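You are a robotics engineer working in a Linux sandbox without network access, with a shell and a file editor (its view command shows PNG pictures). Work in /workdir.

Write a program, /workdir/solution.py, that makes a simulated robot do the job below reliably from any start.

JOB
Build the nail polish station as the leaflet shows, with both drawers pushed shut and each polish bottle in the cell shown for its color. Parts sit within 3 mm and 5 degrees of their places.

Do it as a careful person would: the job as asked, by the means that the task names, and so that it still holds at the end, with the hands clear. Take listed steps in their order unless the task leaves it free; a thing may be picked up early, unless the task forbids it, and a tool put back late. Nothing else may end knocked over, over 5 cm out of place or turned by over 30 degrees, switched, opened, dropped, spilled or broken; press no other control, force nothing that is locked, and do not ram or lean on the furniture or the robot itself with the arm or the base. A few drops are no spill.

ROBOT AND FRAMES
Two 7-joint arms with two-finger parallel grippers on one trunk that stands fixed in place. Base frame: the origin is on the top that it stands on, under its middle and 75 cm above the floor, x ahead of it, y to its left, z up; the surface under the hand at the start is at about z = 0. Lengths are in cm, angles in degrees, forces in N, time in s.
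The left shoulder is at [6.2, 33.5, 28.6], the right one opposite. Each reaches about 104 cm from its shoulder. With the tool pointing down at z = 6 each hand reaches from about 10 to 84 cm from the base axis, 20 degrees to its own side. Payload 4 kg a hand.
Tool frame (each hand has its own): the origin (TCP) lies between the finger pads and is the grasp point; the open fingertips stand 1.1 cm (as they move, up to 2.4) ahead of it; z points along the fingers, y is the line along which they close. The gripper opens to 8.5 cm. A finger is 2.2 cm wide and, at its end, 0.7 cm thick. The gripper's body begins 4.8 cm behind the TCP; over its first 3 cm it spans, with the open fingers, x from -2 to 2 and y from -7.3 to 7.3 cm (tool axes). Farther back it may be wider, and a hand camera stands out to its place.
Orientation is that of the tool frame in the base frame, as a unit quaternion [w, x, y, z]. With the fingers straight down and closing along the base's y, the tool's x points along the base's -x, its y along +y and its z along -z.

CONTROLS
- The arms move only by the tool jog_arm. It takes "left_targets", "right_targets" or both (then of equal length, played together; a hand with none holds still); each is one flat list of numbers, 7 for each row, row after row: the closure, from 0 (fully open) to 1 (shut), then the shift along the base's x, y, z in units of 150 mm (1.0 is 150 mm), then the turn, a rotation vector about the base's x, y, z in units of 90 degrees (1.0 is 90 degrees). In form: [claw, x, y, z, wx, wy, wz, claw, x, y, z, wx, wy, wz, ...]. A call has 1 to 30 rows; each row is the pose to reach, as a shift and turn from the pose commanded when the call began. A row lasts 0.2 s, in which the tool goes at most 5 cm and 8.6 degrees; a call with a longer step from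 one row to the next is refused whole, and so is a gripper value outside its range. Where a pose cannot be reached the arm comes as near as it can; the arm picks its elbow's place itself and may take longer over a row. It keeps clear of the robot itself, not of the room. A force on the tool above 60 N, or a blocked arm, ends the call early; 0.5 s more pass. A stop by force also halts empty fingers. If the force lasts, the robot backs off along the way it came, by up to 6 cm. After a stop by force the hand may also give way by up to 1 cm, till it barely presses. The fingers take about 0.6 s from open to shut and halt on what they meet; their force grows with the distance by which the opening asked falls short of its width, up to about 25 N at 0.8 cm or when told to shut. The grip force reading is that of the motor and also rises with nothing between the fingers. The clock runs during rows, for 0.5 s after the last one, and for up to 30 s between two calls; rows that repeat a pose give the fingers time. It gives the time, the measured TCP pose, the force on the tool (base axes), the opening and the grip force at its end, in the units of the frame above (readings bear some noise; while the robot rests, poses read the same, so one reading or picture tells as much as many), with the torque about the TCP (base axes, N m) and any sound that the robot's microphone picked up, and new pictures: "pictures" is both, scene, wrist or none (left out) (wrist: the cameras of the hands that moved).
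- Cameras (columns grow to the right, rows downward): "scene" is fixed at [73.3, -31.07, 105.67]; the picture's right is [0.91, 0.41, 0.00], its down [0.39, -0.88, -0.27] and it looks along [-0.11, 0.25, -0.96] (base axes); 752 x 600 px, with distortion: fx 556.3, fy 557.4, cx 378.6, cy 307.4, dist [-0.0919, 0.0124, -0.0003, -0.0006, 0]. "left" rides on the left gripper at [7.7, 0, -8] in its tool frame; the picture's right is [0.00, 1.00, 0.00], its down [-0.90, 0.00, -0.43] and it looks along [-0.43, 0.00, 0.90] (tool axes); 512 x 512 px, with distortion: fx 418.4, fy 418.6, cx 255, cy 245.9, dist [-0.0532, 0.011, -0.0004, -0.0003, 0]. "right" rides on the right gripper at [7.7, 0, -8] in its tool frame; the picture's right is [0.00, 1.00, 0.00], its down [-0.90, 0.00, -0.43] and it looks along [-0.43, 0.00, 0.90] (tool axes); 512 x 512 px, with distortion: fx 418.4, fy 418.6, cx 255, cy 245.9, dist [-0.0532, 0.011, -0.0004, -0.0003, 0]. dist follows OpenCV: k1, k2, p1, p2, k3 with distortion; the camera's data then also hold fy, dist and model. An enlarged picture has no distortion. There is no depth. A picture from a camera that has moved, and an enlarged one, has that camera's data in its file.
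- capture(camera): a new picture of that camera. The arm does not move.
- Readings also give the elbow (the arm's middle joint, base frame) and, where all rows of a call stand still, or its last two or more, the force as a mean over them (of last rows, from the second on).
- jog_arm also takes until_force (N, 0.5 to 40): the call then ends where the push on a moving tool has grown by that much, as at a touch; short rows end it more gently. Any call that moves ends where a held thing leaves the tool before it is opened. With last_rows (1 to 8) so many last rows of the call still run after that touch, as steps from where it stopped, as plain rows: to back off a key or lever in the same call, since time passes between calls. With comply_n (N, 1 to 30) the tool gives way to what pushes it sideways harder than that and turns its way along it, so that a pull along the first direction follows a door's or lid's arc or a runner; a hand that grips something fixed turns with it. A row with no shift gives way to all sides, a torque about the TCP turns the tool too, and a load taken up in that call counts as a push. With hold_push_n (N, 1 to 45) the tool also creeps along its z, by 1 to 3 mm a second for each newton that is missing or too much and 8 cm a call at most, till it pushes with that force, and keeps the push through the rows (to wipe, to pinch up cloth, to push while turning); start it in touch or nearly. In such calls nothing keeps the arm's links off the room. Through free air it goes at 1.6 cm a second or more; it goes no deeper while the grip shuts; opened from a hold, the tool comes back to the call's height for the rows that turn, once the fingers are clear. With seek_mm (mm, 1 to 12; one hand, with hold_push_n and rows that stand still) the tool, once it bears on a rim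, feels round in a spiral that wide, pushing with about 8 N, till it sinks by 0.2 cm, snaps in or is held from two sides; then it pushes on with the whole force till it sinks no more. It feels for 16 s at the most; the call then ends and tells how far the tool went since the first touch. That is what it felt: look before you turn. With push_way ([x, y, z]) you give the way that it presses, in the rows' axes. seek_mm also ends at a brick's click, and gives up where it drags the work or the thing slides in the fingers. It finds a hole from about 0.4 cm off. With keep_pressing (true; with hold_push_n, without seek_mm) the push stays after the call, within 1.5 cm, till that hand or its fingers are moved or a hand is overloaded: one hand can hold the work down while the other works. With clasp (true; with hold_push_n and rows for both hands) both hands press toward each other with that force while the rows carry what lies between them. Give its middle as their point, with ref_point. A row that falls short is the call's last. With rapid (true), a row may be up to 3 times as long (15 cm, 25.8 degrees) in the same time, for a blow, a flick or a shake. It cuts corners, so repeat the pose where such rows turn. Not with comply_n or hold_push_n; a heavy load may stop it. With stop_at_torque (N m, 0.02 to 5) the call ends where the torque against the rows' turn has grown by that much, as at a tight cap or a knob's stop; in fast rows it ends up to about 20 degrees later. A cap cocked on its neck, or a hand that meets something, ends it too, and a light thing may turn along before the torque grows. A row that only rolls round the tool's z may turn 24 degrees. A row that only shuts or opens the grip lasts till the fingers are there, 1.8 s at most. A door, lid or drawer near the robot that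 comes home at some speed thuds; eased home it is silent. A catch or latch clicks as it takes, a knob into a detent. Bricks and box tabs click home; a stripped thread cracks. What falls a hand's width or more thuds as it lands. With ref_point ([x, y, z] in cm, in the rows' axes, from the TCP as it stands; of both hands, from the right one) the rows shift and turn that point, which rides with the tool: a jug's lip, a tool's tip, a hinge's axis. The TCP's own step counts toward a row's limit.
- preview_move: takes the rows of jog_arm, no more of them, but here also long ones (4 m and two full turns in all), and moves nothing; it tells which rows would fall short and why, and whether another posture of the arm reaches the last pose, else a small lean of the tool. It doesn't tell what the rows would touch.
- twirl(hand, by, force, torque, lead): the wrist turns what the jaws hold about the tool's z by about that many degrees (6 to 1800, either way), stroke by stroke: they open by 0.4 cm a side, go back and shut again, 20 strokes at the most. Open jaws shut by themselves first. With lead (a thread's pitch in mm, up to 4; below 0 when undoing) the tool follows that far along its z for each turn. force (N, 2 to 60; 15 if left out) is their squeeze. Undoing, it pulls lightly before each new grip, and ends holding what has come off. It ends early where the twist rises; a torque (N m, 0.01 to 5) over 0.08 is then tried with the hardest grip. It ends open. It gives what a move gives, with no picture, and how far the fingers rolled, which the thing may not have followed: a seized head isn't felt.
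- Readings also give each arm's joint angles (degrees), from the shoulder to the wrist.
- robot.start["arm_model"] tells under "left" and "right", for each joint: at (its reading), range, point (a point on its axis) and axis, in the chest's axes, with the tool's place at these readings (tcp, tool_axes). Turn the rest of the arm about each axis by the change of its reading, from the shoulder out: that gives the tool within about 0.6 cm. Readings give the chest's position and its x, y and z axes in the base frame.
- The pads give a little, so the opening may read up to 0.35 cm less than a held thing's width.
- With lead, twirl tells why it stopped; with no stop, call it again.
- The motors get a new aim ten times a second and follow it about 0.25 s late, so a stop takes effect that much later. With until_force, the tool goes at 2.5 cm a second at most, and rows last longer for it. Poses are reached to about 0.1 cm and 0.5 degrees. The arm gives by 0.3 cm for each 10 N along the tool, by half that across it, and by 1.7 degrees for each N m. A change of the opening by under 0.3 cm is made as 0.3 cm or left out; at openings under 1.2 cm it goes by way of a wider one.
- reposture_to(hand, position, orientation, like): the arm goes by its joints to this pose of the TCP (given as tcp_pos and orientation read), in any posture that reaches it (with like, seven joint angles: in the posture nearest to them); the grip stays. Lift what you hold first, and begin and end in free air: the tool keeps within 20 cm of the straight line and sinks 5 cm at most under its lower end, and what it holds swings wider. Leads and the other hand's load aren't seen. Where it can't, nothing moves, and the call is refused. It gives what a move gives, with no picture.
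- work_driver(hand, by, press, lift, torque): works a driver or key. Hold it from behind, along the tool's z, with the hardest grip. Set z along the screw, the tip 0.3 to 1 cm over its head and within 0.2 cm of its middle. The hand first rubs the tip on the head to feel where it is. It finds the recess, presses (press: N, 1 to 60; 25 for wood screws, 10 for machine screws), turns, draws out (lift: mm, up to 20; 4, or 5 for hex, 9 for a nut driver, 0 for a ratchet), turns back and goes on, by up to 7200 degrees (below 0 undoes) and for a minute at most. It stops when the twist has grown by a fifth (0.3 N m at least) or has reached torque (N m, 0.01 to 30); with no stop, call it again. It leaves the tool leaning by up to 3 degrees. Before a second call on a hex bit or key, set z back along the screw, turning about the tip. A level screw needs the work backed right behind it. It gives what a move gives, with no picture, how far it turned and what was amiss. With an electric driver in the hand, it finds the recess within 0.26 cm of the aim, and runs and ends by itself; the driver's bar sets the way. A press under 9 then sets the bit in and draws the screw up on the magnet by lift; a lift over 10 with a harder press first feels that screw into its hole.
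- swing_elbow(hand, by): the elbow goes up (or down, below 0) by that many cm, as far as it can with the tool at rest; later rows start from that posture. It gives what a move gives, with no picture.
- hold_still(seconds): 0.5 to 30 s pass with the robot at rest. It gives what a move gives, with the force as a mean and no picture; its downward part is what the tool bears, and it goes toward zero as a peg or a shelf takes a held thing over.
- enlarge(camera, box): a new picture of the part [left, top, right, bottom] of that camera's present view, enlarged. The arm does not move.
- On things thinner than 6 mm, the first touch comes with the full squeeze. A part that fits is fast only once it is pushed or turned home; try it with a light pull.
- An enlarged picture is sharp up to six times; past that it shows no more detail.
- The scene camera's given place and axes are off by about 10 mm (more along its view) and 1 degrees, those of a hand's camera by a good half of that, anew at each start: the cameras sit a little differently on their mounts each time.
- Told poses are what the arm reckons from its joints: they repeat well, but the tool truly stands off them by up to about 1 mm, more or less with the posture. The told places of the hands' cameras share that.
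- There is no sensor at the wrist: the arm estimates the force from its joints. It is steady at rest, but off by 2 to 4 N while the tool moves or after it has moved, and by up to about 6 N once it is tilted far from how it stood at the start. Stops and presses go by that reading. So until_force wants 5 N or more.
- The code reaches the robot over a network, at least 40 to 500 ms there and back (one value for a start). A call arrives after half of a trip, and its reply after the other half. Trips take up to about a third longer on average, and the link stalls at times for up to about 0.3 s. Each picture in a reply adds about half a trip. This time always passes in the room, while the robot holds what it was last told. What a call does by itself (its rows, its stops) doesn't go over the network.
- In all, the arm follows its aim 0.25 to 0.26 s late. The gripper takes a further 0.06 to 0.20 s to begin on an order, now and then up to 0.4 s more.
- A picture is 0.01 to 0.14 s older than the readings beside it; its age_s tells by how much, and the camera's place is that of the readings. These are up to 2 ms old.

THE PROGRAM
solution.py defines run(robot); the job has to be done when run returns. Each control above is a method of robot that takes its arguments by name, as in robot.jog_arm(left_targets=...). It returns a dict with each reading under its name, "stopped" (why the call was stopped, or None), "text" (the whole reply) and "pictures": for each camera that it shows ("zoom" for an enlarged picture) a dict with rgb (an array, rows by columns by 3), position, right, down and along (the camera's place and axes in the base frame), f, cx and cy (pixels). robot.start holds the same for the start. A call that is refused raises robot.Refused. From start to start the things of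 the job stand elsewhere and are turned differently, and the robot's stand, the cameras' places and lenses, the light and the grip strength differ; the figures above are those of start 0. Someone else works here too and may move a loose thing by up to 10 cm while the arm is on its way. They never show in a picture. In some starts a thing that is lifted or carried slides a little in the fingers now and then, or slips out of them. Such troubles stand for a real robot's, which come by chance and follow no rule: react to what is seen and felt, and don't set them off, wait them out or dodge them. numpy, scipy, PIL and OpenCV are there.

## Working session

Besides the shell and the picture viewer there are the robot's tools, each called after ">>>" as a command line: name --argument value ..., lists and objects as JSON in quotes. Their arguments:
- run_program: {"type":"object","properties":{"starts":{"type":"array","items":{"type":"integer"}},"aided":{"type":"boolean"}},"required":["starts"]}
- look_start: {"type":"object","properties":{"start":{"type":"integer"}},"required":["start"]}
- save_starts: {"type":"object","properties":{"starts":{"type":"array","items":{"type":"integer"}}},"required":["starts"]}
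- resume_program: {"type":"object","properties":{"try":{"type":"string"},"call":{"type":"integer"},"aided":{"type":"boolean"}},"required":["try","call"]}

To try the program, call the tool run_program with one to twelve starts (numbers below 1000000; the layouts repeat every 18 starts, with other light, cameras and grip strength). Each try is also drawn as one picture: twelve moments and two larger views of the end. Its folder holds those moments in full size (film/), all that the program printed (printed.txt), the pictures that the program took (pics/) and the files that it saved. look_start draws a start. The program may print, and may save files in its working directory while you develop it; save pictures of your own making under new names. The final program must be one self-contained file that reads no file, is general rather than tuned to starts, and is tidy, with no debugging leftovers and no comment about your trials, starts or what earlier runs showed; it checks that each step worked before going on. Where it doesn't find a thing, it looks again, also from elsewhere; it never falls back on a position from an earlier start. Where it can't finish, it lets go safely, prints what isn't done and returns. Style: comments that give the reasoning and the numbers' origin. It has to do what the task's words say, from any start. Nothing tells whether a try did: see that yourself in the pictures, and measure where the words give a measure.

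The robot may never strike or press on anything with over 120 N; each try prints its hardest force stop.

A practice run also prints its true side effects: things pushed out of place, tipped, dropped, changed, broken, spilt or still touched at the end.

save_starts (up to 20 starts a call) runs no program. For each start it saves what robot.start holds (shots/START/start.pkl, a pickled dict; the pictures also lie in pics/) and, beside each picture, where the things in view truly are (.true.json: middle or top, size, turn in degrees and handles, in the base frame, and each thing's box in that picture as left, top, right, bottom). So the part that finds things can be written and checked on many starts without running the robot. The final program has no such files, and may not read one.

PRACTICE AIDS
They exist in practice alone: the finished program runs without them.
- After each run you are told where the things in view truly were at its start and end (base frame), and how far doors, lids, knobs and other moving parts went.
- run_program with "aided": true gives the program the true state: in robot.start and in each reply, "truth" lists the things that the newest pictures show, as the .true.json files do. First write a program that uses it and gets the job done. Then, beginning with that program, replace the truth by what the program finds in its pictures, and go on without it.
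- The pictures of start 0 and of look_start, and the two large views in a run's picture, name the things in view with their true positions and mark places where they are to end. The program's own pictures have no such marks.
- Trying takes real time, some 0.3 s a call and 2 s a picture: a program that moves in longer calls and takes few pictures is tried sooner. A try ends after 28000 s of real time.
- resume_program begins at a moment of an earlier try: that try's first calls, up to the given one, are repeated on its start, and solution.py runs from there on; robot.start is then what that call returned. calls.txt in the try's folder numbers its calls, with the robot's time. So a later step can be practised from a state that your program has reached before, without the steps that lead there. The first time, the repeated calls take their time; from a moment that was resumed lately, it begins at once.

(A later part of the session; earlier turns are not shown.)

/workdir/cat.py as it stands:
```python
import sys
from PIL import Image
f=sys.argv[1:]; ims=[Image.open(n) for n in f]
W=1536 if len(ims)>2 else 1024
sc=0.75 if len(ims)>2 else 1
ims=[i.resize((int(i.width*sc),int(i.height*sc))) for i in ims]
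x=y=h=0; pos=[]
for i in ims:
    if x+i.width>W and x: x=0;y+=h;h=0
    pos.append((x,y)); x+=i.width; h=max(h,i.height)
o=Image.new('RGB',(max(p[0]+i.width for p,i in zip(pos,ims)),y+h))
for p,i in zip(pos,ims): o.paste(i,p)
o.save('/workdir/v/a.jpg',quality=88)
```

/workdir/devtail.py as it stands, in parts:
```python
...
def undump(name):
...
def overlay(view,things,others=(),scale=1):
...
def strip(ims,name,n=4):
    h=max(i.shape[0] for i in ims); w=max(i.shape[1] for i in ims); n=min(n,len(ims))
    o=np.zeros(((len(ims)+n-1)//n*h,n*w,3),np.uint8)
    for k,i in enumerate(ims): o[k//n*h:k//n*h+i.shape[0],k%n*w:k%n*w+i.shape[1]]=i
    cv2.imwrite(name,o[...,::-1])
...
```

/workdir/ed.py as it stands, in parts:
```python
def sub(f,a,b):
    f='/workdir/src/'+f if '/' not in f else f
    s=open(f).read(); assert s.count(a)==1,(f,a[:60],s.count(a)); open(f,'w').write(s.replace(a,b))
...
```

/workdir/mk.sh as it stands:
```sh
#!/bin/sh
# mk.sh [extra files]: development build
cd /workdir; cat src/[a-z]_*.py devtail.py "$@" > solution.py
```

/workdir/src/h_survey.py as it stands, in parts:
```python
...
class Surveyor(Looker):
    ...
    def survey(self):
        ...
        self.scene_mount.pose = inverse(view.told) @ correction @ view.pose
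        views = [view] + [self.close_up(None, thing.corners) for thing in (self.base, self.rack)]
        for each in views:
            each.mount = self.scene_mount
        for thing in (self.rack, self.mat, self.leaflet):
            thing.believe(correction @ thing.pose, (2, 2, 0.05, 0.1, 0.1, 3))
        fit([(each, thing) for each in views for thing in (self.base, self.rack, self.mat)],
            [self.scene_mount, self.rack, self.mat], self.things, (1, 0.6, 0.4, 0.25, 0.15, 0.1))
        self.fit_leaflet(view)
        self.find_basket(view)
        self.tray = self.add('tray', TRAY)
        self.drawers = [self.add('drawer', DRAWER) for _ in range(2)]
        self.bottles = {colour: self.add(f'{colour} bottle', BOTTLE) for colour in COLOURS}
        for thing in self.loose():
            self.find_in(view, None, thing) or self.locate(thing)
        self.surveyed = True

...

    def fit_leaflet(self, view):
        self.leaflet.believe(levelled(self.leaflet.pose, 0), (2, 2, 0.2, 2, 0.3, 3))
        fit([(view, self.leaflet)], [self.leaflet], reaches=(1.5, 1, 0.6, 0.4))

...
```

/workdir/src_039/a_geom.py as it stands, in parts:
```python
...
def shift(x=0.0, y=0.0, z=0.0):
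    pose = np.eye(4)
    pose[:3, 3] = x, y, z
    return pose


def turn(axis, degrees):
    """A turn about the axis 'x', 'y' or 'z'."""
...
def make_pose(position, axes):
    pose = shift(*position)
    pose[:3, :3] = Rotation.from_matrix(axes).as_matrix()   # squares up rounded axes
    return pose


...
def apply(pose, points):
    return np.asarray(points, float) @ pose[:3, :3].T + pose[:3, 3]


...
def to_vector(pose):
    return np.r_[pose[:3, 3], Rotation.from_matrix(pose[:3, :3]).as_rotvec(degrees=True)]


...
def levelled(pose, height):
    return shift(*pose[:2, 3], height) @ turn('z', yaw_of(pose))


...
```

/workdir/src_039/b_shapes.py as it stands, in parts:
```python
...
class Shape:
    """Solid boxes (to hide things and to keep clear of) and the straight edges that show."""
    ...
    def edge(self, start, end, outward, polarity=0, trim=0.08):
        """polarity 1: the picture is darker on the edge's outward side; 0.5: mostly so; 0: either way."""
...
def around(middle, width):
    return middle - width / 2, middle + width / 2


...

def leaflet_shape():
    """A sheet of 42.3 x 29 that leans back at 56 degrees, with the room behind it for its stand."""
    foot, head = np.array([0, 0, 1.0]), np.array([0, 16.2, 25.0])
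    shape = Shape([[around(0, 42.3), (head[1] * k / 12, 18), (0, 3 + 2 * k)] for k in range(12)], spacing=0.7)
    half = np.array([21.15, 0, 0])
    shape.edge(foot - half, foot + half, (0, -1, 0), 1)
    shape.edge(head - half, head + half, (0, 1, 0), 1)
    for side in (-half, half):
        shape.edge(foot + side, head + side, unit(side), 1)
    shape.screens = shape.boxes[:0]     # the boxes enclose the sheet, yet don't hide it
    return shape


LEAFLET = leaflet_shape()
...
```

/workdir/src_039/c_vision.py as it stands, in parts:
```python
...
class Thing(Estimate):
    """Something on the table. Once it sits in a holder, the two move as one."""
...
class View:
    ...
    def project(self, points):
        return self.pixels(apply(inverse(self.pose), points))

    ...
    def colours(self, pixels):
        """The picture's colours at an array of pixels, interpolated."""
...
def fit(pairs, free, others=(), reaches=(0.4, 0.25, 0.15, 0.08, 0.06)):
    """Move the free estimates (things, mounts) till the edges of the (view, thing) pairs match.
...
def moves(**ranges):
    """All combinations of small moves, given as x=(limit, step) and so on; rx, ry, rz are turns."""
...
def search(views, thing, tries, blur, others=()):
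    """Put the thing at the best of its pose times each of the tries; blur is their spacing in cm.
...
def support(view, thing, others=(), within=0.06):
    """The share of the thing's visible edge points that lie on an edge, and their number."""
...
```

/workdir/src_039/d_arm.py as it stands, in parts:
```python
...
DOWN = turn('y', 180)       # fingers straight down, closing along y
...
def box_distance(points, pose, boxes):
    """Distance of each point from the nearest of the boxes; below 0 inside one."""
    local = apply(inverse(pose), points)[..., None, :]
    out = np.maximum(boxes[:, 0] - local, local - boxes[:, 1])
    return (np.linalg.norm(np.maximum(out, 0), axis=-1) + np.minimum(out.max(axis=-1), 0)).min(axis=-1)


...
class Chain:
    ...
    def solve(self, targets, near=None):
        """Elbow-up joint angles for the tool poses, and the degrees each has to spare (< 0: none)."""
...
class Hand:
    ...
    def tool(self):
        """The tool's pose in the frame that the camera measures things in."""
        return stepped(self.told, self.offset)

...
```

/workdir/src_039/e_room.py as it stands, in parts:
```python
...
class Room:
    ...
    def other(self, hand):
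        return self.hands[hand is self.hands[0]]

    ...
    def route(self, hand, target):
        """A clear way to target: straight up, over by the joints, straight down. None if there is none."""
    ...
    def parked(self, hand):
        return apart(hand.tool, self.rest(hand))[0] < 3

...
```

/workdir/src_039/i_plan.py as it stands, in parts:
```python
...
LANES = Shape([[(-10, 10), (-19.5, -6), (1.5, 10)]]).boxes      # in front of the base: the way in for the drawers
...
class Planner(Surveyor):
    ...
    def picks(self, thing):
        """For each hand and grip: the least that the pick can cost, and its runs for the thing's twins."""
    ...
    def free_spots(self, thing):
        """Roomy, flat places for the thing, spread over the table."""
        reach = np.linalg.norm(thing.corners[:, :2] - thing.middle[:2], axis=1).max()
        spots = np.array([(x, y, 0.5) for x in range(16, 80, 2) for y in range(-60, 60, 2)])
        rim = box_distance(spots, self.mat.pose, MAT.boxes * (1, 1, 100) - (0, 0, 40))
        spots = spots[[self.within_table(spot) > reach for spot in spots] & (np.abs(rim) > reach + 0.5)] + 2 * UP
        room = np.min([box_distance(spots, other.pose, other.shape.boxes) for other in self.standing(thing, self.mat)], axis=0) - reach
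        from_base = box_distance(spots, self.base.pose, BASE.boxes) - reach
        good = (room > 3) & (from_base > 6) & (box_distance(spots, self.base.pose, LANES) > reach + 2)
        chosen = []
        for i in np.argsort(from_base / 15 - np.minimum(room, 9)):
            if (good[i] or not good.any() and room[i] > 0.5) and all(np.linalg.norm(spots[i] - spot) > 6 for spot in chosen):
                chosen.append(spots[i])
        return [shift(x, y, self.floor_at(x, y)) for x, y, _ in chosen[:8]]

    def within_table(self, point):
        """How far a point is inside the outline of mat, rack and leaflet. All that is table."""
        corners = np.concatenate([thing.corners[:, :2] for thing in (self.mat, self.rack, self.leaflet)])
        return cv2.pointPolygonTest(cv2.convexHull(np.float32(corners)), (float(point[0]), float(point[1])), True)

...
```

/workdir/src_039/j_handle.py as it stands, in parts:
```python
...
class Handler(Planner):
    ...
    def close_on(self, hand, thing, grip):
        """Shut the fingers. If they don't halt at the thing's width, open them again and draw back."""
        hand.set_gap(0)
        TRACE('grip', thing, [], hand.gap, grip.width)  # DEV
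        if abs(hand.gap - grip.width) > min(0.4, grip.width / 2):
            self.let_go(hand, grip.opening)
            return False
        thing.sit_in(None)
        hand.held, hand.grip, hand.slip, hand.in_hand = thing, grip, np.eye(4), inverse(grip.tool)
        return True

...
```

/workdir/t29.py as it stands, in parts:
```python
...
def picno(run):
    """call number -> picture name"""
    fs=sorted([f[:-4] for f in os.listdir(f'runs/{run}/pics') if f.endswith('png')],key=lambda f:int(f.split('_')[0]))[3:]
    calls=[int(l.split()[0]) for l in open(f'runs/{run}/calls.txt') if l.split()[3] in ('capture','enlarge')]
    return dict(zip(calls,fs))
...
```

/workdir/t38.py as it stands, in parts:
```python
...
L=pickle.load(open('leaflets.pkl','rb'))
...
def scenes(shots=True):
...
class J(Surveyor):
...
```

>>> resume_program --try "039_start74" --call 359

```text
start 74: the program ran to its end; ended at 898 s after 34 calls; force stops 0; side effects: long divider is still touched; picture: runs/044_start74/film.png
truly, at the start (base frame, cm): station base middle [54.3, -3.4, 0.9], turned -165.0 degrees; short panel middle [81.2, -29.1, 3.1], turned 135.0 degrees; short panel middle [75.5, -23.5, 3.1], turned 135.0 degrees; short panel middle [69.9, -17.8, 3.1], turned 135.0 degrees; long panel middle [68.2, -27.9, 3.1], turned 135.0 degrees; bamboo tray middle [18.2, 11.5, 2.8], turned -29.0 degrees; small drawer middle [38.7, 13.2, 2.7], turned 135.0 degrees; small drawer middle [30.2, 21.7, 2.7], turned 135.0 degrees; long divider middle [65.4, -30.8, 1.9], turned 135.0 degrees; short divider middle [78.3, -26.3, 1.9], turned 135.0 degrees; short divider middle [72.7, -20.6, 1.9], turned 135.0 degrees; short divider middle [67.0, -15.0, 1.9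], turned 135.0 degrees; polish bottle middle [78.6, -13.3, 4.8], turned 135.0 degrees; polish bottle middle [20.6, 31.2, 1.7], turned 44.0 degrees; polish bottle middle [47.4, 22.5, 4.4], turned 113.0 degrees; polish bottle middle [86.8, -30.1, 3.6], turned 148.0 degrees
truly, at the end (base frame, cm): station base middle [54.3, -3.4, 0.9], turned -165.0 degrees; short panel middle [45.8, -5.8, 3.5], turned -165.0 degrees; short panel middle [62.8, -1.2, 3.5], turned -165.0 degrees; short panel middle [54.3, -3.5, 3.5], turned -165.0 degrees; bamboo tray middle [54.5, -4.0, 7.8], turned -165.0 degrees; small drawer middle [58.3, -1.8, 3.7], turned -165.0 degrees; small drawer middle [49.9, -4.1, 3.7], turned -165.0 degrees; long divider middle [54.2, -3.0, 14.8], turned -165.0 degrees; short divider middle [78.4, -26.3, 1.9], turned 135.0 degrees; short divider middle [72.7, -20.6, 1.9], turned 135.0 degrees; short divider middle [67.0, -15.0, 1.9], turned 135.0 degrees; polish bottle middle [78.6, -13.3, 4.8], turned 135.0 degrees; polish bottle middle [20.6, 31.2, 1.7], turned 44.0 degrees; polish bottle middle [47.4, 22.5, 4.4], turned 113.0 degrees; polish bottle middle [86.8, -30.1, 3.6], turned 148.0 degrees; polish bottle middle [39.0, 28.1, 4.4], turned -89.0 degrees
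361 left line [60.36 -25.72 12.16] [60.36 -25.72 20.16] [48.2 49.9 0.8 59.4 2.2 34.7 -4.2] None
362 left swing from [48.2 49.9 0.8 59.4 2.2 34.7 -4.2] like [7.39 19.78 0.38 80.81 1.1 61.41 14.59] got [8.2 19.7 1.7 80.9 0.3 61.2 15] to [60.34 26.66 32.98] None
363 left swing from [8.2 19.7 1.7 80.9 0.3 61.2 15] like [-33.42 -10.33 -0.03 102.22 0 88.11 33.38] got [-31.7 -10.5 1.2 102.2 0 88.3 32.9] to [26 46 38] None
367 right swing from [-29.2 -10.4 3.2 102.2 0.5 88.2 32.6] like [-8.94 47.13 -1.87 51.32 -7.76 84.52 -71.41] got [-7.8 47.2 0.9 50.8 -9.7 85.1 -70.5] to [66.4 -36.68 22.12] None
369 right swing from [-7.8 47.2 0.9 50.8 -9.7 85.1 -70.5] like [28.25 22.65 7.93 107.8 39.66 37.55 -125.39] got [30.1 22.7 10.5 107.6 37.7 37.1 -123.6] to [56.67 -26.85 20.78] None
372 right swing from [30 22.8 10.5 107.5 37.6 37.1 -123.4] like [38.53 36.67 12.4 104.33 42.84 37.69 -108.76] got [39.2 36.8 13 104.2 42.6 37.8 -108.7] to [57 -22.3 12.32] None
375 right line [56.98 -22.25 12.34] [59.27 -24.61 7.36] [36.9 43.5 15.9 103.9 45.2 29.8 -111] None
377 right line [59.26 -24.6 7.28] [60.41 -25.76 4.83] [35.8 47.1 17.5 103.1 46.3 26.2 -112] None
379 right line [60.41 -25.76 4.83] [60.41 -25.76 13.83] [32 36.3 11.8 100.3 40.7 37.8 -99.7] None
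381 right line [60.42 -25.8 13.87] [60.42 -25.8 20] [30.6 30.6 9.5 96.5 36.9 45.9 -92.4] None
383 right swing from [30.6 30.6 9.5 96.5 36.9 45.9 -92.4] like [64.3 18.38 24.99 121.56 41.64 12.3 -66.24] got [65 18.5 26 121.3 38.9 12.2 -63.6] to [47.45 -4.72 20] None
385 right line [47.5 -4.68 20.01] [47.45 -4.72 17.15] [69.4 23.2 32.7 123.7 41.4 5.2 -67.9] None
387 left swing from [-32.1 -10.3 0.8 102.1 0 88.4 32.9] like [6.8 7.54 -3.03 109.08 -43.73 43.34 20.22] got [3.5 7.8 -6.7 109 -43.6 43 20.3] to [49.61 10.44 32.55] None
392 right line [47.55 -4.73 17.2] [47.41 -4.83 17.07] [69.5 23.1 33.4 124.5 41.8 3.7 -67.7] None
```

```bash
cd /workdir && cat > x4.py <<'E'
def run(robot):
    for k in ('left','right'): print(k,*[robot.start[f'{k}_{n}'] for n in ('tcp_pos','joint angles','finger_gap','wrist_force')])
    print(robot.start.get('text','')[-400:])
    for c in ('scene','right','left'): robot.capture(camera=c)
E
./mk.sh x4.py
```

```text
(no output)
```

>>> resume_program --try "039_start74" --call 380

```text
start 74: the program ran to its end; ended at 885 s after 3 calls; force stops 0; side effects: long divider is still touched; picture: runs/045_start74/film.png
truly, at the start (base frame, cm): station base middle [54.3, -3.4, 0.9], turned -165.0 degrees; short panel middle [81.2, -29.1, 3.1], turned 135.0 degrees; short panel middle [75.5, -23.5, 3.1], turned 135.0 degrees; short panel middle [69.9, -17.8, 3.1], turned 135.0 degrees; long panel middle [68.2, -27.9, 3.1], turned 135.0 degrees; bamboo tray middle [18.2, 11.5, 2.8], turned -29.0 degrees; small drawer middle [38.7, 13.2, 2.7], turned 135.0 degrees; small drawer middle [30.2, 21.7, 2.7], turned 135.0 degrees; long divider middle [65.4, -30.8, 1.9], turned 135.0 degrees; short divider middle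 [78.3, -26.3, 1.9], turned 135.0 degrees; short divider middle [72.7, -20.6, 1.9], turned 135.0 degrees; short divider middle [67.0, -15.0, 1.9], turned 135.0 degrees; polish bottle middle [78.6, -13.3, 4.8], turned 135.0 degrees; polish bottle middle [20.6, 31.2, 1.7], turned 44.0 degrees; polish bottle middle [47.4, 22.5, 4.4], turned 113.0 degrees; polish bottle middle [86.8, -30.1, 3.6], turned 148.0 degrees
truly, at the end (base frame, cm): station base middle [54.3, -3.4, 0.9], turned -165.0 degrees; bamboo tray middle [54.5, -4.0, 7.8], turned -165.0 degrees; small drawer middle [58.3, -1.8, 3.7], turned -165.0 degrees; small drawer middle [49.9, -4.1, 3.7], turned -165.0 degrees; long divider middle [64.7, -29.6, 14.8], turned 143.0 degrees; short divider middle [78.1, -24.2, 2.4], turned 133.0 degrees; short divider middle [71.7, -19.1, 1.9], turned 133.0 degrees; short divider middle [67.3, -14.1, 1.4], turned 76.0 degrees; polish bottle middle [77.0, -17.0, 3.0], turned 155.0 degrees; polish bottle middle [20.6, 31.2, 1.7], turned 44.0 degrees; polish bottle middle [47.4, 22.5, 4.4], turned 113.0 degrees; polish bottle middle [86.8, -30.1, 3.6], turned 148.0 degrees; polish bottle middle [39.0, 28.1, 4.4], turned -89.0 degrees; polish bottle middle [73.7, -7.5, 4.8], turned 134.0 degrees; polish bottle middle [35.0, 3.6, 4.4], turned 74.0 degrees; polish bottle middle [83.5, -23.5, 2.9], turned 0.0 degrees
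left [26.05, 45.81, 38.0] [-31.9, -10.4, 1.1, 102.3, -0.1, 88.2, 33.0] 0.0 [-0.9, 1.6, -1.1]
right [59.81, -26.52, 19.88] [44.3, 27.2, 32.7, 108.6, 24.0, 24.7, -88.3] 0.45 [1.1, -0.3, -9.5]
299]
right_wrist_force: [1.1, -0.3, -9.5]
right_torque: [-0.03, 0.49, -0.55]
right_finger_gap: 0.45
right_grasp_force: 36.7
right_joint angles: [44.3, 27.2, 32.7, 108.6, 24.0, 24.7, -88.3]
right_elbow: [20.4, -19.8, 65.9]
right joints allow a turn about the tool's z of: [170.0, -300.0]
chest position: [0.0, -0.02, 28.59]
chest axes: [[1.0, 0.0, -0.0002], [0.0, 1.0, 0.0001], [0.0002, -0.0001, 1.0]]
```

```bash
cd /workdir && ls runs/045_start74/pics | tail -6; python3 cat.py $(ls runs/045_start74/pics/*.png | tail -3 | head -2)
```

```text
429_scene.json
429_scene.png
430_right.json
430_right.png
431_left.json
431_left.png
```

View /workdir/v/a.jpg

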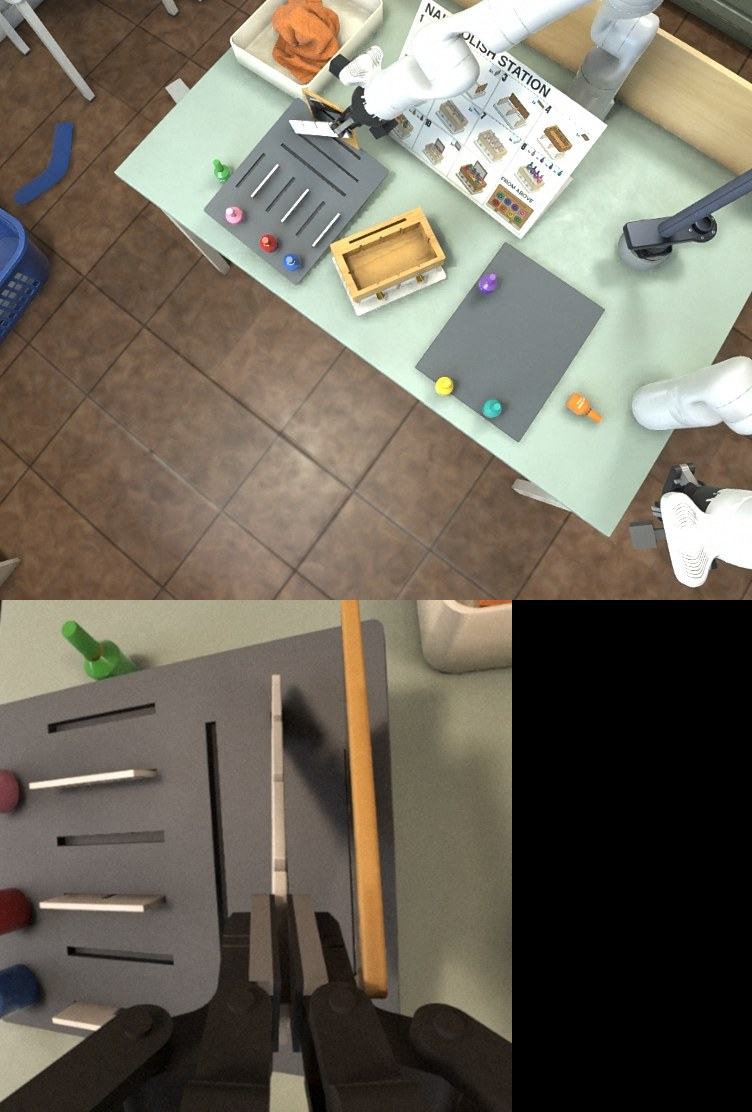

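```bash
cd /workdir && python3 - <<'E'
exec(open('/workdir/ed.py').read())
s=open('src/b_shapes.py').read()
a=s.index('def leaflet_shape():'); b=s.index('    shape.edge(foot - half, foot + half')
s=s[:a]+'''def leaflet_shape():
    """An A3 sheet that leans back at 60 degrees, with the room behind it for its stand."""
    foot, head, half = np.array([0, 0, 0.7]), np.array([0, 15.2, 26.5]), np.array([21.0, 0, 0])
    # Its top, which the hands swing over, gets 1.5 cm to spare: one camera places it no better.
    shape = Shape([[around(0, 42 + k / 4), (1.25 * k, 17.5), (0, 2.7 + 2.3 * k)] for k in range(12)], spacing=0.7)
'''+s[b:]
open('src/b_shapes.py','w').write(s)
sub('src/h_survey.py',"levelled(self.leaflet.pose, 0), (2, 2, 0.2, 2, 0.3, 3))\n        fit([(view, self.leaflet)], [self.leaflet], reaches=(1.5, 1, 0.6, 0.4))",
"levelled(self.leaflet.pose, 0), (2, 2, 1.5, 0.3, 0.3, 3))\n        fit([(view, self.leaflet)], [self.leaflet], reaches=(1.5, 1, 0.6, 0.4))")
E
sed -n '/def leaflet_shape/,/return shape/p' src/b_shapes.py
for f in runs/03[4-9]*/trace.txt; do r=$(dirname $f); grep -A1 "left the tool" $f | grep -B0 -E "STOP" | while read n c t rest; do p=$(head -$n $f | grep " grip " | tail -1 | cut -d' ' -f5,6); echo "$(basename $r) $c $p $(echo $rest | grep -o 'row [0-9]*') | $(tail -1 $r/printed.txt | cut -c1-30)"; done; done
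```

```text
def leaflet_shape():
    """An A3 sheet that leans back at 60 degrees, with the room behind it for its stand."""
    foot, head, half = np.array([0, 0, 0.7]), np.array([0, 15.2, 26.5]), np.array([21.0, 0, 0])
    # Its top, which the hands swing over, gets 1.5 cm to spare: one camera places it no better.
    shape = Shape([[around(0, 42 + k / 4), (1.25 * k, 17.5), (0, 2.7 + 2.3 * k)] for k in range(12)], spacing=0.7)
    shape.edge(foot - half, foot + half, (0, -1, 0), 1)
    shape.edge(head - half, head + half, (0, 1, 0), 1)
    for side in (-half, half):
        shape.edge(foot + side, head + side, unit(side), 1)
    shape.screens = shape.boxes[:0]     # the boxes enclose the sheet, yet don't hide it
    return shape
034_start22 c334 long divider row 5 | FAILED the red bottle real 229
034_start22    | FAILED the red bottle real 229
034_start22 c385 short divider row 5 | FAILED the red bottle real 229
034_start22    | FAILED the red bottle real 229
034_start22 c493 teal bottle row 6 | FAILED the red bottle real 229
034_start22    | FAILED the red bottle real 229
034_start22 c619 red bottle row 6 | FAILED the red bottle real 229
034_start29 c559 orange bottle row 5 | DONE real 2259 cpu 255
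034_start39 c550 red bottle row 7 | FAILED the red bottle real 253
034_start47 c91 short panel row 5 | DONE real 2258 cpu 265
035_start22 c406 short divider row 6 | DONE real 2429 cpu 260
035_start35 c472 teal bottle row 5 | DONE real 2546 cpu 260
035_start39 c513 tray 2.86 row 5 | FAILED the tray real 2051 cpu 
035_start55 c664 mirror 0.48 row 7 | DONE real 2553 cpu 284
035_start56 c652 mirror 0.48 row 5 | DONE real 2275 cpu 249
036_start62 c174 tray 2.84 row 5 | DONE real 2336 cpu 268
036_start63 c616 teal bottle row 5 | DONE real 2740 cpu 276
036_start66 c513 teal bottle row 5 | DONE real 2431 cpu 250
039_start75 c493 short divider row 5 | FAILED the green bottle real 3
039_start75    | FAILED the green bottle real 3
039_start75 c518 short divider row 6 | FAILED the green bottle real 3
039_start76 c1704  no  | FAILED the mirror real 7363 cp
039_start79 c184 tray 2.85 row 5 | DONE real 2923 cpu 264
039_start83 c736 yellow bottle row 5 | DONE real 2669 cpu 267
039_start87 c103 short panel row 5 | DONE real 2720 cpu 312
039_start87    | DONE real 2720 cpu 312
039_start87 c650 orange bottle row 7 | DONE real 2720 cpu 312
039_start87    | DONE real 2720 cpu 312
039_start87 c737 yellow bottle row 6 | DONE real 2720 cpu 312
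```

```bash
cd /workdir && python3 - <<'E'
exec(open('/workdir/ed.py').read())
sub('src/h_survey.py','''            self.fit_leaflet(view)
            outline = cv2.convexHull(view.project(apply(self.leaflet.pose, LEAFLET.points)).astype(np.int32))
            printed = np.sum(ink * cv2.fillConvexPoly(np.zeros_like(ink), outline, 1))
            tried.append((printed * support(view, self.leaflet, within=0.3)[0], self.leaflet.pose))
''','''            share = self.fit_leaflet(view)
            outline = cv2.convexHull(view.project(apply(self.leaflet.pose, LEAFLET.points)).astype(np.int32))
            printed = np.sum(ink * cv2.fillConvexPoly(np.zeros_like(ink), outline, 1))
            tried.append((printed * share, self.leaflet.pose))
''')
sub('src/h_survey.py','''    def fit_leaflet(self, view):
''','''    def fit_leaflet(self, view):
        """Fit the leaflet, and return the share of its edges that show. Its free height takes up the camera's error."""
''')
sub('src/h_survey.py','''[self.leaflet], reaches=(1.5, 1, 0.6, 0.4))
''','''[self.leaflet], reaches=(1.5, 1, 0.6, 0.4))
        share, _ = support(view, self.leaflet, within=0.3)
        self.leaflet.pose = levelled(self.leaflet.pose, 0)
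        return share
''')
E
export OMP_NUM_THREADS=1 OPENBLAS_NUM_THREADS=1; (timeout 570 python3 t38.py v/a.jpg 0 > o0.txt &  timeout 570 python3 t38.py v/b.jpg 1 > o1.txt; wait); cat o0.txt o1.txt; cut -c1-150 runs/039_start82/printed.txt; grep -n -E "trouble|plan|grip|shove|plate|stand" runs/039_start82/trace.txt | cut -d: -f2- | tail -42 | cut -c1-150
```

```text
74 179.98285579681396 [[1.77 0.62]
 [3.12 1.23]
 [5.68 1.72]]
2049 47 1
2055 12 1
76 186.76232719421387 [[1.51 0.46]
 [2.87 1.07]
 [47.33 1.43]]
the long panel: (dropped)
the long panel: no grip on the long panel suits both where it is and where it goes
the long panel: the left hand missed the long panel
the long panel: no grip on the long panel suits both where it is and where it goes
the long panel: the left hand missed the long panel
the long panel: there is no place to lay the long panel
the long panel: no grip on the long panel suits both where it is and where it goes
the long panel: the long panel is not where it should show in the pictures
the long panel: there is no place to lay the long panel
the long panel: no grip on the long panel suits both where it is and where it goes
there is no place to lay the long panel
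FAILED the long panel real 814 cpu 90
64 c45 t95 plan short panel right [-0 0 5.41 0 180 0] 0.2
67 c52 t130 grip short panel 0.6 0.6
93 c76 t168 plan short panel right [-2 -0 5.41 -180 0 0] 0.71
96 c83 t179 grip short panel 0.6 0.6
119 c106 t214 plan short panel right [2.5 0 5.36 -0 -168 -0] 1.64
122 c113 t224 grip short panel 0.6 0.6
145 c139 t272 plan long panel right [-2.6 -0 5.41 -180 0 0] 0.72
148 c146 t285 grip long panel 0.6 0.6
149 c150 t290 trouble  (dropped)
150 c150 t290 CK  trouble
152 c164 t316 plate long panel [68.6 -29.04 0.54 12.4 -5.12 -44.82] [0.39 0.17 0.6]
153 c164 t316 plate long panel [66.25 -31.17 1.48 -85.04 35.21 -35.12] [0.99 0.98 1]
154 c164 t316 plate long panel [70.07 -27.35 1.47 84.8 -35.1 -35.2] [0.99 0.98 1]
155 c165 t316 trouble  no grip on the long panel suits both where it is and where it goes
156 c165 t316 CK  trouble
157 c165 t316 plan long panel right [7.7 1.9 2.7 -0 127.28 -127.28] 4.72
163 c175 t354 grip long panel 5.8 5.4
170 c190 t377 grip long panel 0.0 0.6
171 c195 t385 trouble  the left hand missed the long panel
172 c195 t385 CK  trouble
174 c199 t389 trouble  no grip on the long panel suits both where it is and where it goes
175 c199 t389 CK  trouble
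182 c213 t412 grip long panel 0.0 0.6
183 c218 t420 trouble  the left hand missed the long panel
184 c218 t420 CK  trouble
185 c220 t422 trouble  there is no place to lay the long panel
186 c220 t422 CK  trouble
188 c224 t426 trouble  no grip on the long panel suits both where it is and where it goes
189 c224 t426 CK  trouble
193 c230 t441 trouble  the long panel is not where it should show in the pictures
194 c230 t441 CK  trouble
195 c232 t443 trouble  there is no place to lay the long panel
196 c232 t443 CK  trouble
198 c237 t450 trouble  no grip on the long panel suits both where it is and where it goes
199 c237 t450 CK  trouble
```

```bash
cd /workdir && cat > t42.py <<'E'
exec(open('t39.py').read().split("if __name__=='__main__':\n    run='039")[0])
job,_=undump('runs/039_start82/ck_220.pkl'); hand=[h for h in job.hands if h.held][0]; thing=hand.held
print(to_vector(hand.tool),hand.joints,job.parked(job.other(hand)),[s[:3,3] for s in job.free_spots(thing)])
for att in (make_pose((0,0,0),hand.tool[:3,:3]),DOWN):
  print([(int(bool(job.route(hand,spot @ shift(0, 0, thing.radius + 8) @ turn('z', spin) @ att))),int(hand.chain.solve(spot @ shift(0, 0, 3) @ turn('z', spin) @ att)[1][0]>0)) for spot in job.free_spots(thing) for spin in (0, 45, -45, 90, -90, 180)])
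import collections
D=collections.defaultdict(list)
for f in glob.glob('runs/03[2-9]*/trace.txt'):
    for l in open(f):
        w=l.split()
        if len(w)>5 and w[3]=='grip' and float(w[-2])>0.15: D[(w[-3],round(float(w[-1]),1))].append(round(float(w[-2])-float(w[-1]),2))
for k in sorted(D): print(k,len(D[k]),sorted(D[k])[:2],sorted(D[k])[-3:])
E
python3 t42.py
```

```text
[49.98 -1.8 25.97 -135.44 0.99 0.54] [5.3 27.7 -9.5 97.5 -49.6 55.2 15.6] True []
[]
[]
('bottle', 1.4) 425 [-0.01, 0.0] [0.11, 0.12, 0.12]
('bottle', 3.4) 48 [-0.13, -0.13] [-0.05, -0.05, -0.05]
('bottle', 7.2) 1 [0.02] [0.02]
('divider', 0.4) 243 [-0.02, -0.02] [0.02, 0.02, 0.05]
('divider', 3.0) 1 [0.04] [0.04]
('drawer', 0.4) 127 [-0.02, -0.02] [0.01, 0.02, 0.02]
('mirror', 0.5) 55 [-0.03, -0.03] [0.02, 0.02, 0.15]
('panel', 0.6) 293 [-0.01, -0.01] [0.01, 0.01, 0.01]
('panel', 5.4) 4 [0.0, 0.0] [0.0, 0.02, 0.4]
('tray', 0.8) 1 [0.01] [0.01]
('tray', 2.9) 69 [-0.02, -0.02] [0.01, 0.01, 0.02]
```

```bash
cd /workdir && python3 - <<'E'
exec(open('/workdir/ed.py').read())
sub('src/j_handle.py',"> min(0.4, grip.width / 2):","> min(0.3, grip.width / 2):       # a right grip reads within 0.15")
sub('src/i_plan.py','''        good = (room > 3) & (from_base > 6) & (box_distance(spots, self.base.pose, LANES) > reach + 2)
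        chosen = []
''','''        good = (room > 3) & (from_base > 6) & (box_distance(spots, self.base.pose, LANES) > reach + 2)
        if not good.any():      # a crowded table: the best that there is
            good = room > min(0.5, room.max(initial=-np.inf) - 1)
        chosen = []
''')
sub('src/i_plan.py',"if (good[i] or not good.any() and room[i] > 0.5) and all(","if good[i] and all(")
E
python3 t42.py | head -3 | cut -c1-400; cut -c1-150 runs/039_start75/printed.txt | uniq -c;  grep -E "trouble|plan green|grip green|bottle green|refit green" runs/039_start75/trace.txt | tail -32 | head -20 | cut -c1-150; ls runs/039_start75/tr | tail -8;  cut -c1-150 runs/039_start85/printed.txt | uniq -c; grep -E "plate mirror" runs/039_start85/trace.txt | head -12; ls runs/039_start85/tr | grep trouble | tr '\n' ' '
```

```text
[49.98 -1.8 25.97 -135.44 0.99 0.54] [5.3 27.7 -9.5 97.5 -49.6 55.2 15.6] True [array([48, -18, 0])]
[(1, 1), (1, 1), (1, 1), (1, 1), (1, 1), (1, 1)]
[(1, 1), (0, 1), (1, 1), (1, 1), (1, 1), (1, 1)]
      1 the first drawer: (dropped)
      1 the long divider: (dropped)
      1 the left divider: (dropped)
      1 the middle divider: the right arm was stopped: stopped in row 5 (right hand): the held thing left the tool; the commanded pose is now the measured one
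      1 the middle divider: the right arm was stopped: stopped in row 6 (right hand): the held thing left the tool; the commanded pose is now the measured one
      1 the middle divider: (dropped)
      1 the middle divider: no grip on the short divider suits both where it is and where it goes
      1 the right divider: (dropped)
      1 the red bottle: (dropped)
      1 the orange bottle: no grip on the orange bottle suits both where it is and where it goes
      1 the orange bottle: (dropped)
      1 the orange bottle: no grip on the orange bottle suits both where it is and where it goes
      1 the green bottle: (dropped)
      9 the green bottle: no grip on the green bottle suits both where it is and where it goes
      1 FAILED the green bottle real 3061 cpu 327
807 c919 t1716 bottle green bottle 0.28 0.87 0.93
809 c921 t1718 refit green bottle 1.0
810 c921 t1718 bottle green bottle 0.0 0.9 0.97
811 c921 t1718 bottle green bottle 90.0 0.53 0.17
812 c921 t1718 bottle green bottle 0.92 0.9 0.99
814 c923 t1722 grip green bottle 1.47 1.45
816 c927 t1727 trouble  (dropped)
817 c927 t1727 CK  trouble
819 c934 t1741 bottle green bottle 0.0 0.5 0.42
820 c934 t1741 bottle green bottle 90.0 0.55 0.44
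821 c934 t1741 bottle green bottle 90.0 0.85 0.88
822 c935 t1741 bottle green bottle 0.0 0.52 0.26
823 c935 t1741 bottle green bottle 90.0 0.55 0.24
824 c935 t1741 bottle green bottle 90.0 0.85 0.73
825 c936 t1741 trouble  no grip on the green bottle suits both where it is and where it goes
826 c936 t1741 CK  trouble
827 c937 t1741 trouble  no grip on the green bottle suits both where it is and where it goes
828 c937 t1741 CK  trouble
829 c938 t1741 trouble  no grip on the green bottle suits both where it is and where it goes
830 c938 t1741 CK  trouble
827_trouble.jpg
829_trouble.jpg
831_trouble.jpg
833_trouble.jpg
835_trouble.jpg
837_trouble.jpg
839_trouble.jpg
841_trouble.jpg
      1 the middle panel: (dropped)
      1 the long panel: (dropped)
      1 the tray: (dropped)
      1 the long divider: (dropped)
      1 the right divider: (dropped)
      1 the mirror: (dropped)
      9 the mirror: the mirror is nowhere to be seen
      1 FAILED the mirror real 7728 cpu 926
724 c803 t1813 plate mirror [34.3 -32.22 -0.05 -5.12 2.8 -72.13] [0.14 0.17 0.38]
725 c803 t1813 plate mirror [32.79 -34.06 -4.45 -5.36 11.53 94.46] [0.25 0.2 0.57]
726 c803 t1813 plate mirror [33.43 -31.99 6.37 118.12 128.45 -15.67] [0.26 0.2 0.56]
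727 c810 t1845 plate mirror [34.58 -32.32 0.36 -3.71 5.3 -89.27] [0.23 0.31 0.27]
728 c810 t1845 plate mirror [33.17 -34.29 -4.71 -7.86 10.67 94.83] [0.35 0.22 0.64]
729 c810 t1845 plate mirror [33.4 -32.05 6.08 116.26 127.32 -14.29] [0.35 0.23 0.65]
730 c817 t1867 plate mirror [34.07 -32.17 0.41 -1.18 1.2 -75.65] [0.2 0.3 0.29]
731 c817 t1867 plate mirror [33.15 -33.81 -4.42 -8.02 -9.75 -94.74] [0.31 0.24 0.41]
732 c817 t1867 plate mirror [33.03 -31.8 6.41 115.86 -127.2 12.7] [0.31 0.3 0.41]
733 c823 t1888 plate mirror [33.52 -30.95 0.4 -0 -0 -109.85] []
734 c823 t1888 plate mirror [80.22 -9.8 3.13 -66.02 -111.12 41.98] [0.24 0.11 0.02]
735 c823 t1888 plate mirror [71.2 -10.74 -3.16 51.95 37.83 108.94] [0.24 0.09 0.02]
069_trouble.jpg 1048_trouble.jpg 1117_trouble.jpg 1183_trouble.jpg 1247_trouble.jpg 1313_trouble.jpg 177_trouble.jpg 220_trouble.jpg 310_trouble.jpg 414_trouble.jpg 721_trouble.jpg 781_trouble.jpg 850_trouble.jpg 913_trouble.jpg 979_trouble.jpg 
```

```bash
cd /workdir && cat > t43.py <<'E'
exec(open('t39.py').read().split("if __name__=='__main__':\n    run='039")[0])
job,_=undump('runs/039_start75/ck_936.pkl'); P=picno('039_start75'); b=job.bottles['green']; print(to_vector(b.pose),job.within_table(b.middle))
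v=pic('039_start75',P[935],job.scene_mount); ims=[overlay(v,[b]),pic('039_start75',P[936]).rgb]
P=picno('039_start85'); ims+=[pic('039_start85',P[c]).rgb for c in sorted(P) if 790<c<804][-5:][:4]
strip(ims,'v/a.jpg',3)
for least,hand,grip,runs in job.picks(b)[:12]: print(hand.name,round(least,1),grip.width,to_vector(grip.tool))
E
python3 t43.py
```

```text
[88.79 -32.41 1.67 -114.3 24.87 113.26] -1.8953804339559155
right 2.2 1.45 [-0.83 0 7.13 0 150 0]
right 2.2 1.45 [0.83 0 7.13 -0 -150 -0]
right 2.3 1.45 [1.06 0 6.97 -0 -140 -0]
right 2.3 1.45 [-1.06 0 6.97 0 140 0]
right 2.5 1.45 [1.27 0 6.76 -0 -130 -0]
right 2.5 1.45 [-1.27 0 6.76 0 130 0]
right 2.6 1.45 [-1.43 0 6.53 0 120 0]
right 2.7 1.45 [1.43 0 6.53 -0 -120 -0]
left 3.1 1.45 [-0.83 0 7.13 0 150 0]
left 3.1 1.45 [0.83 0 7.13 -0 -150 -0]
right 4.0 1.45 [-1.84 0 6.19 0 105 0]
right 4.4 1.45 [1.84 0 6.19 -0 -105 -0]
```

View /workdir/v/a.jpg

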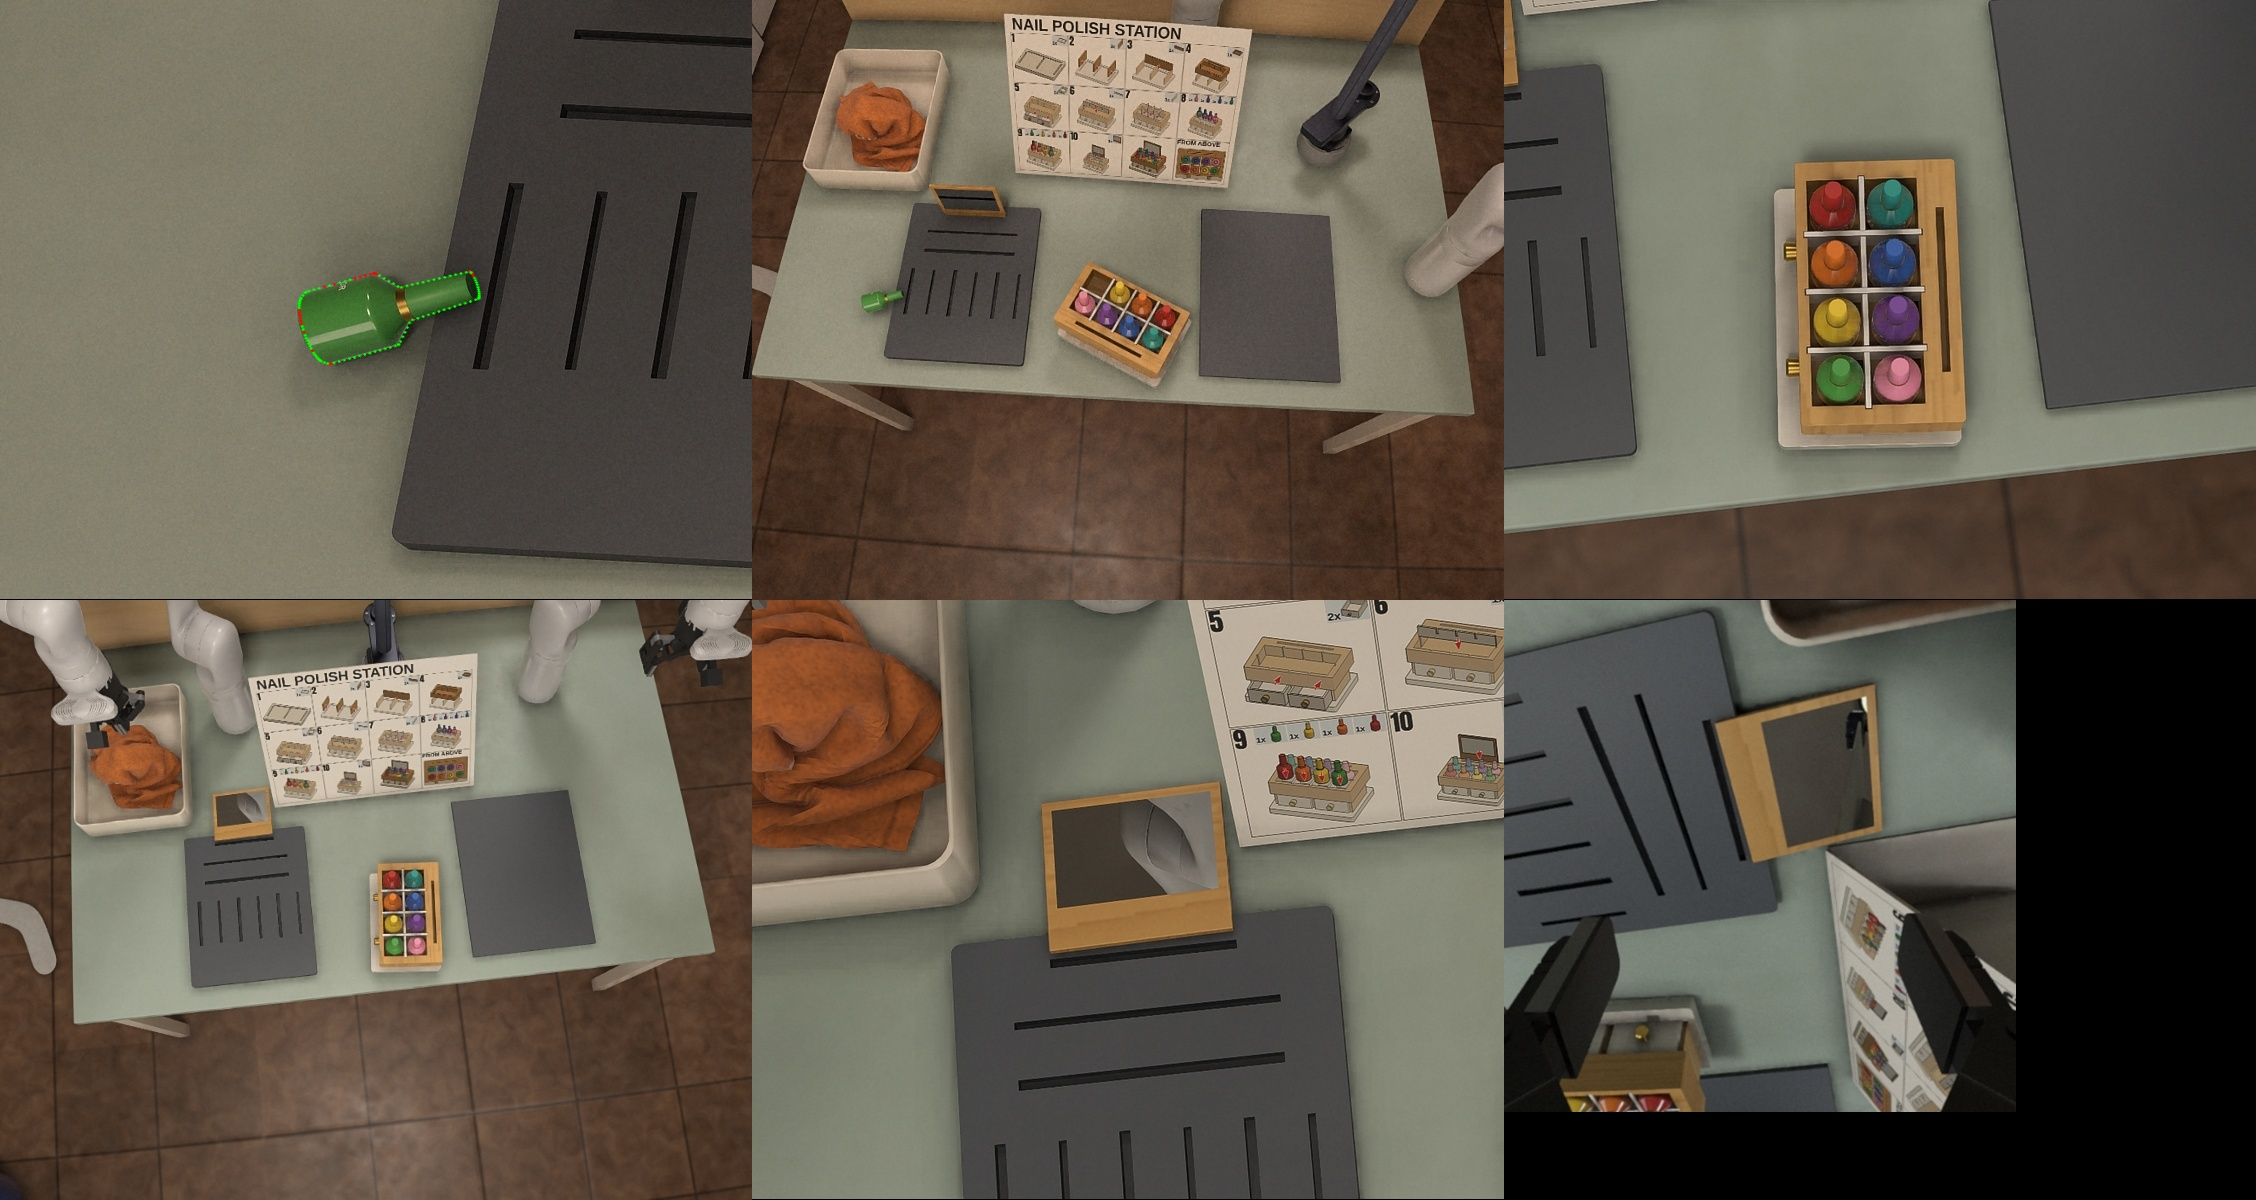

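```bash
cd /workdir && cat > t44.py <<'E'
exec(open('t38.py').read().split("if __name__=='__main__':\n    bad")[0])
ims=[]
for s,v in scenes():
    if s>=2000 and s%2 or 0<=s<18: continue
    j=J(); j.leaflet=Thing('l',LEAFLET,L[s%18][1 if s%18==5 else 0][1]); j.leaflet.pose=levelled(j.leaflet.pose,0)
    search([v],j.leaflet,moves(x=(4,.4),y=(4,.4),z=(2,.5),rz=(3,1.5)),0.5); fit([(v,j.leaflet)],[j.leaflet],reaches=(1,.6,.4))
    u,w=np.meshgrid(np.linspace(9.5,21,150),np.linspace(0.3,0.0,110))
    ims.append(np.uint8(v.colours(v.project(apply(j.leaflet.pose,np.dstack([u,15.2*w,0.7+25.8*w]))))))
strip(ims,'v/a.jpg',12); print(len(ims))
E
python3 t44.py
```

```text
92
```

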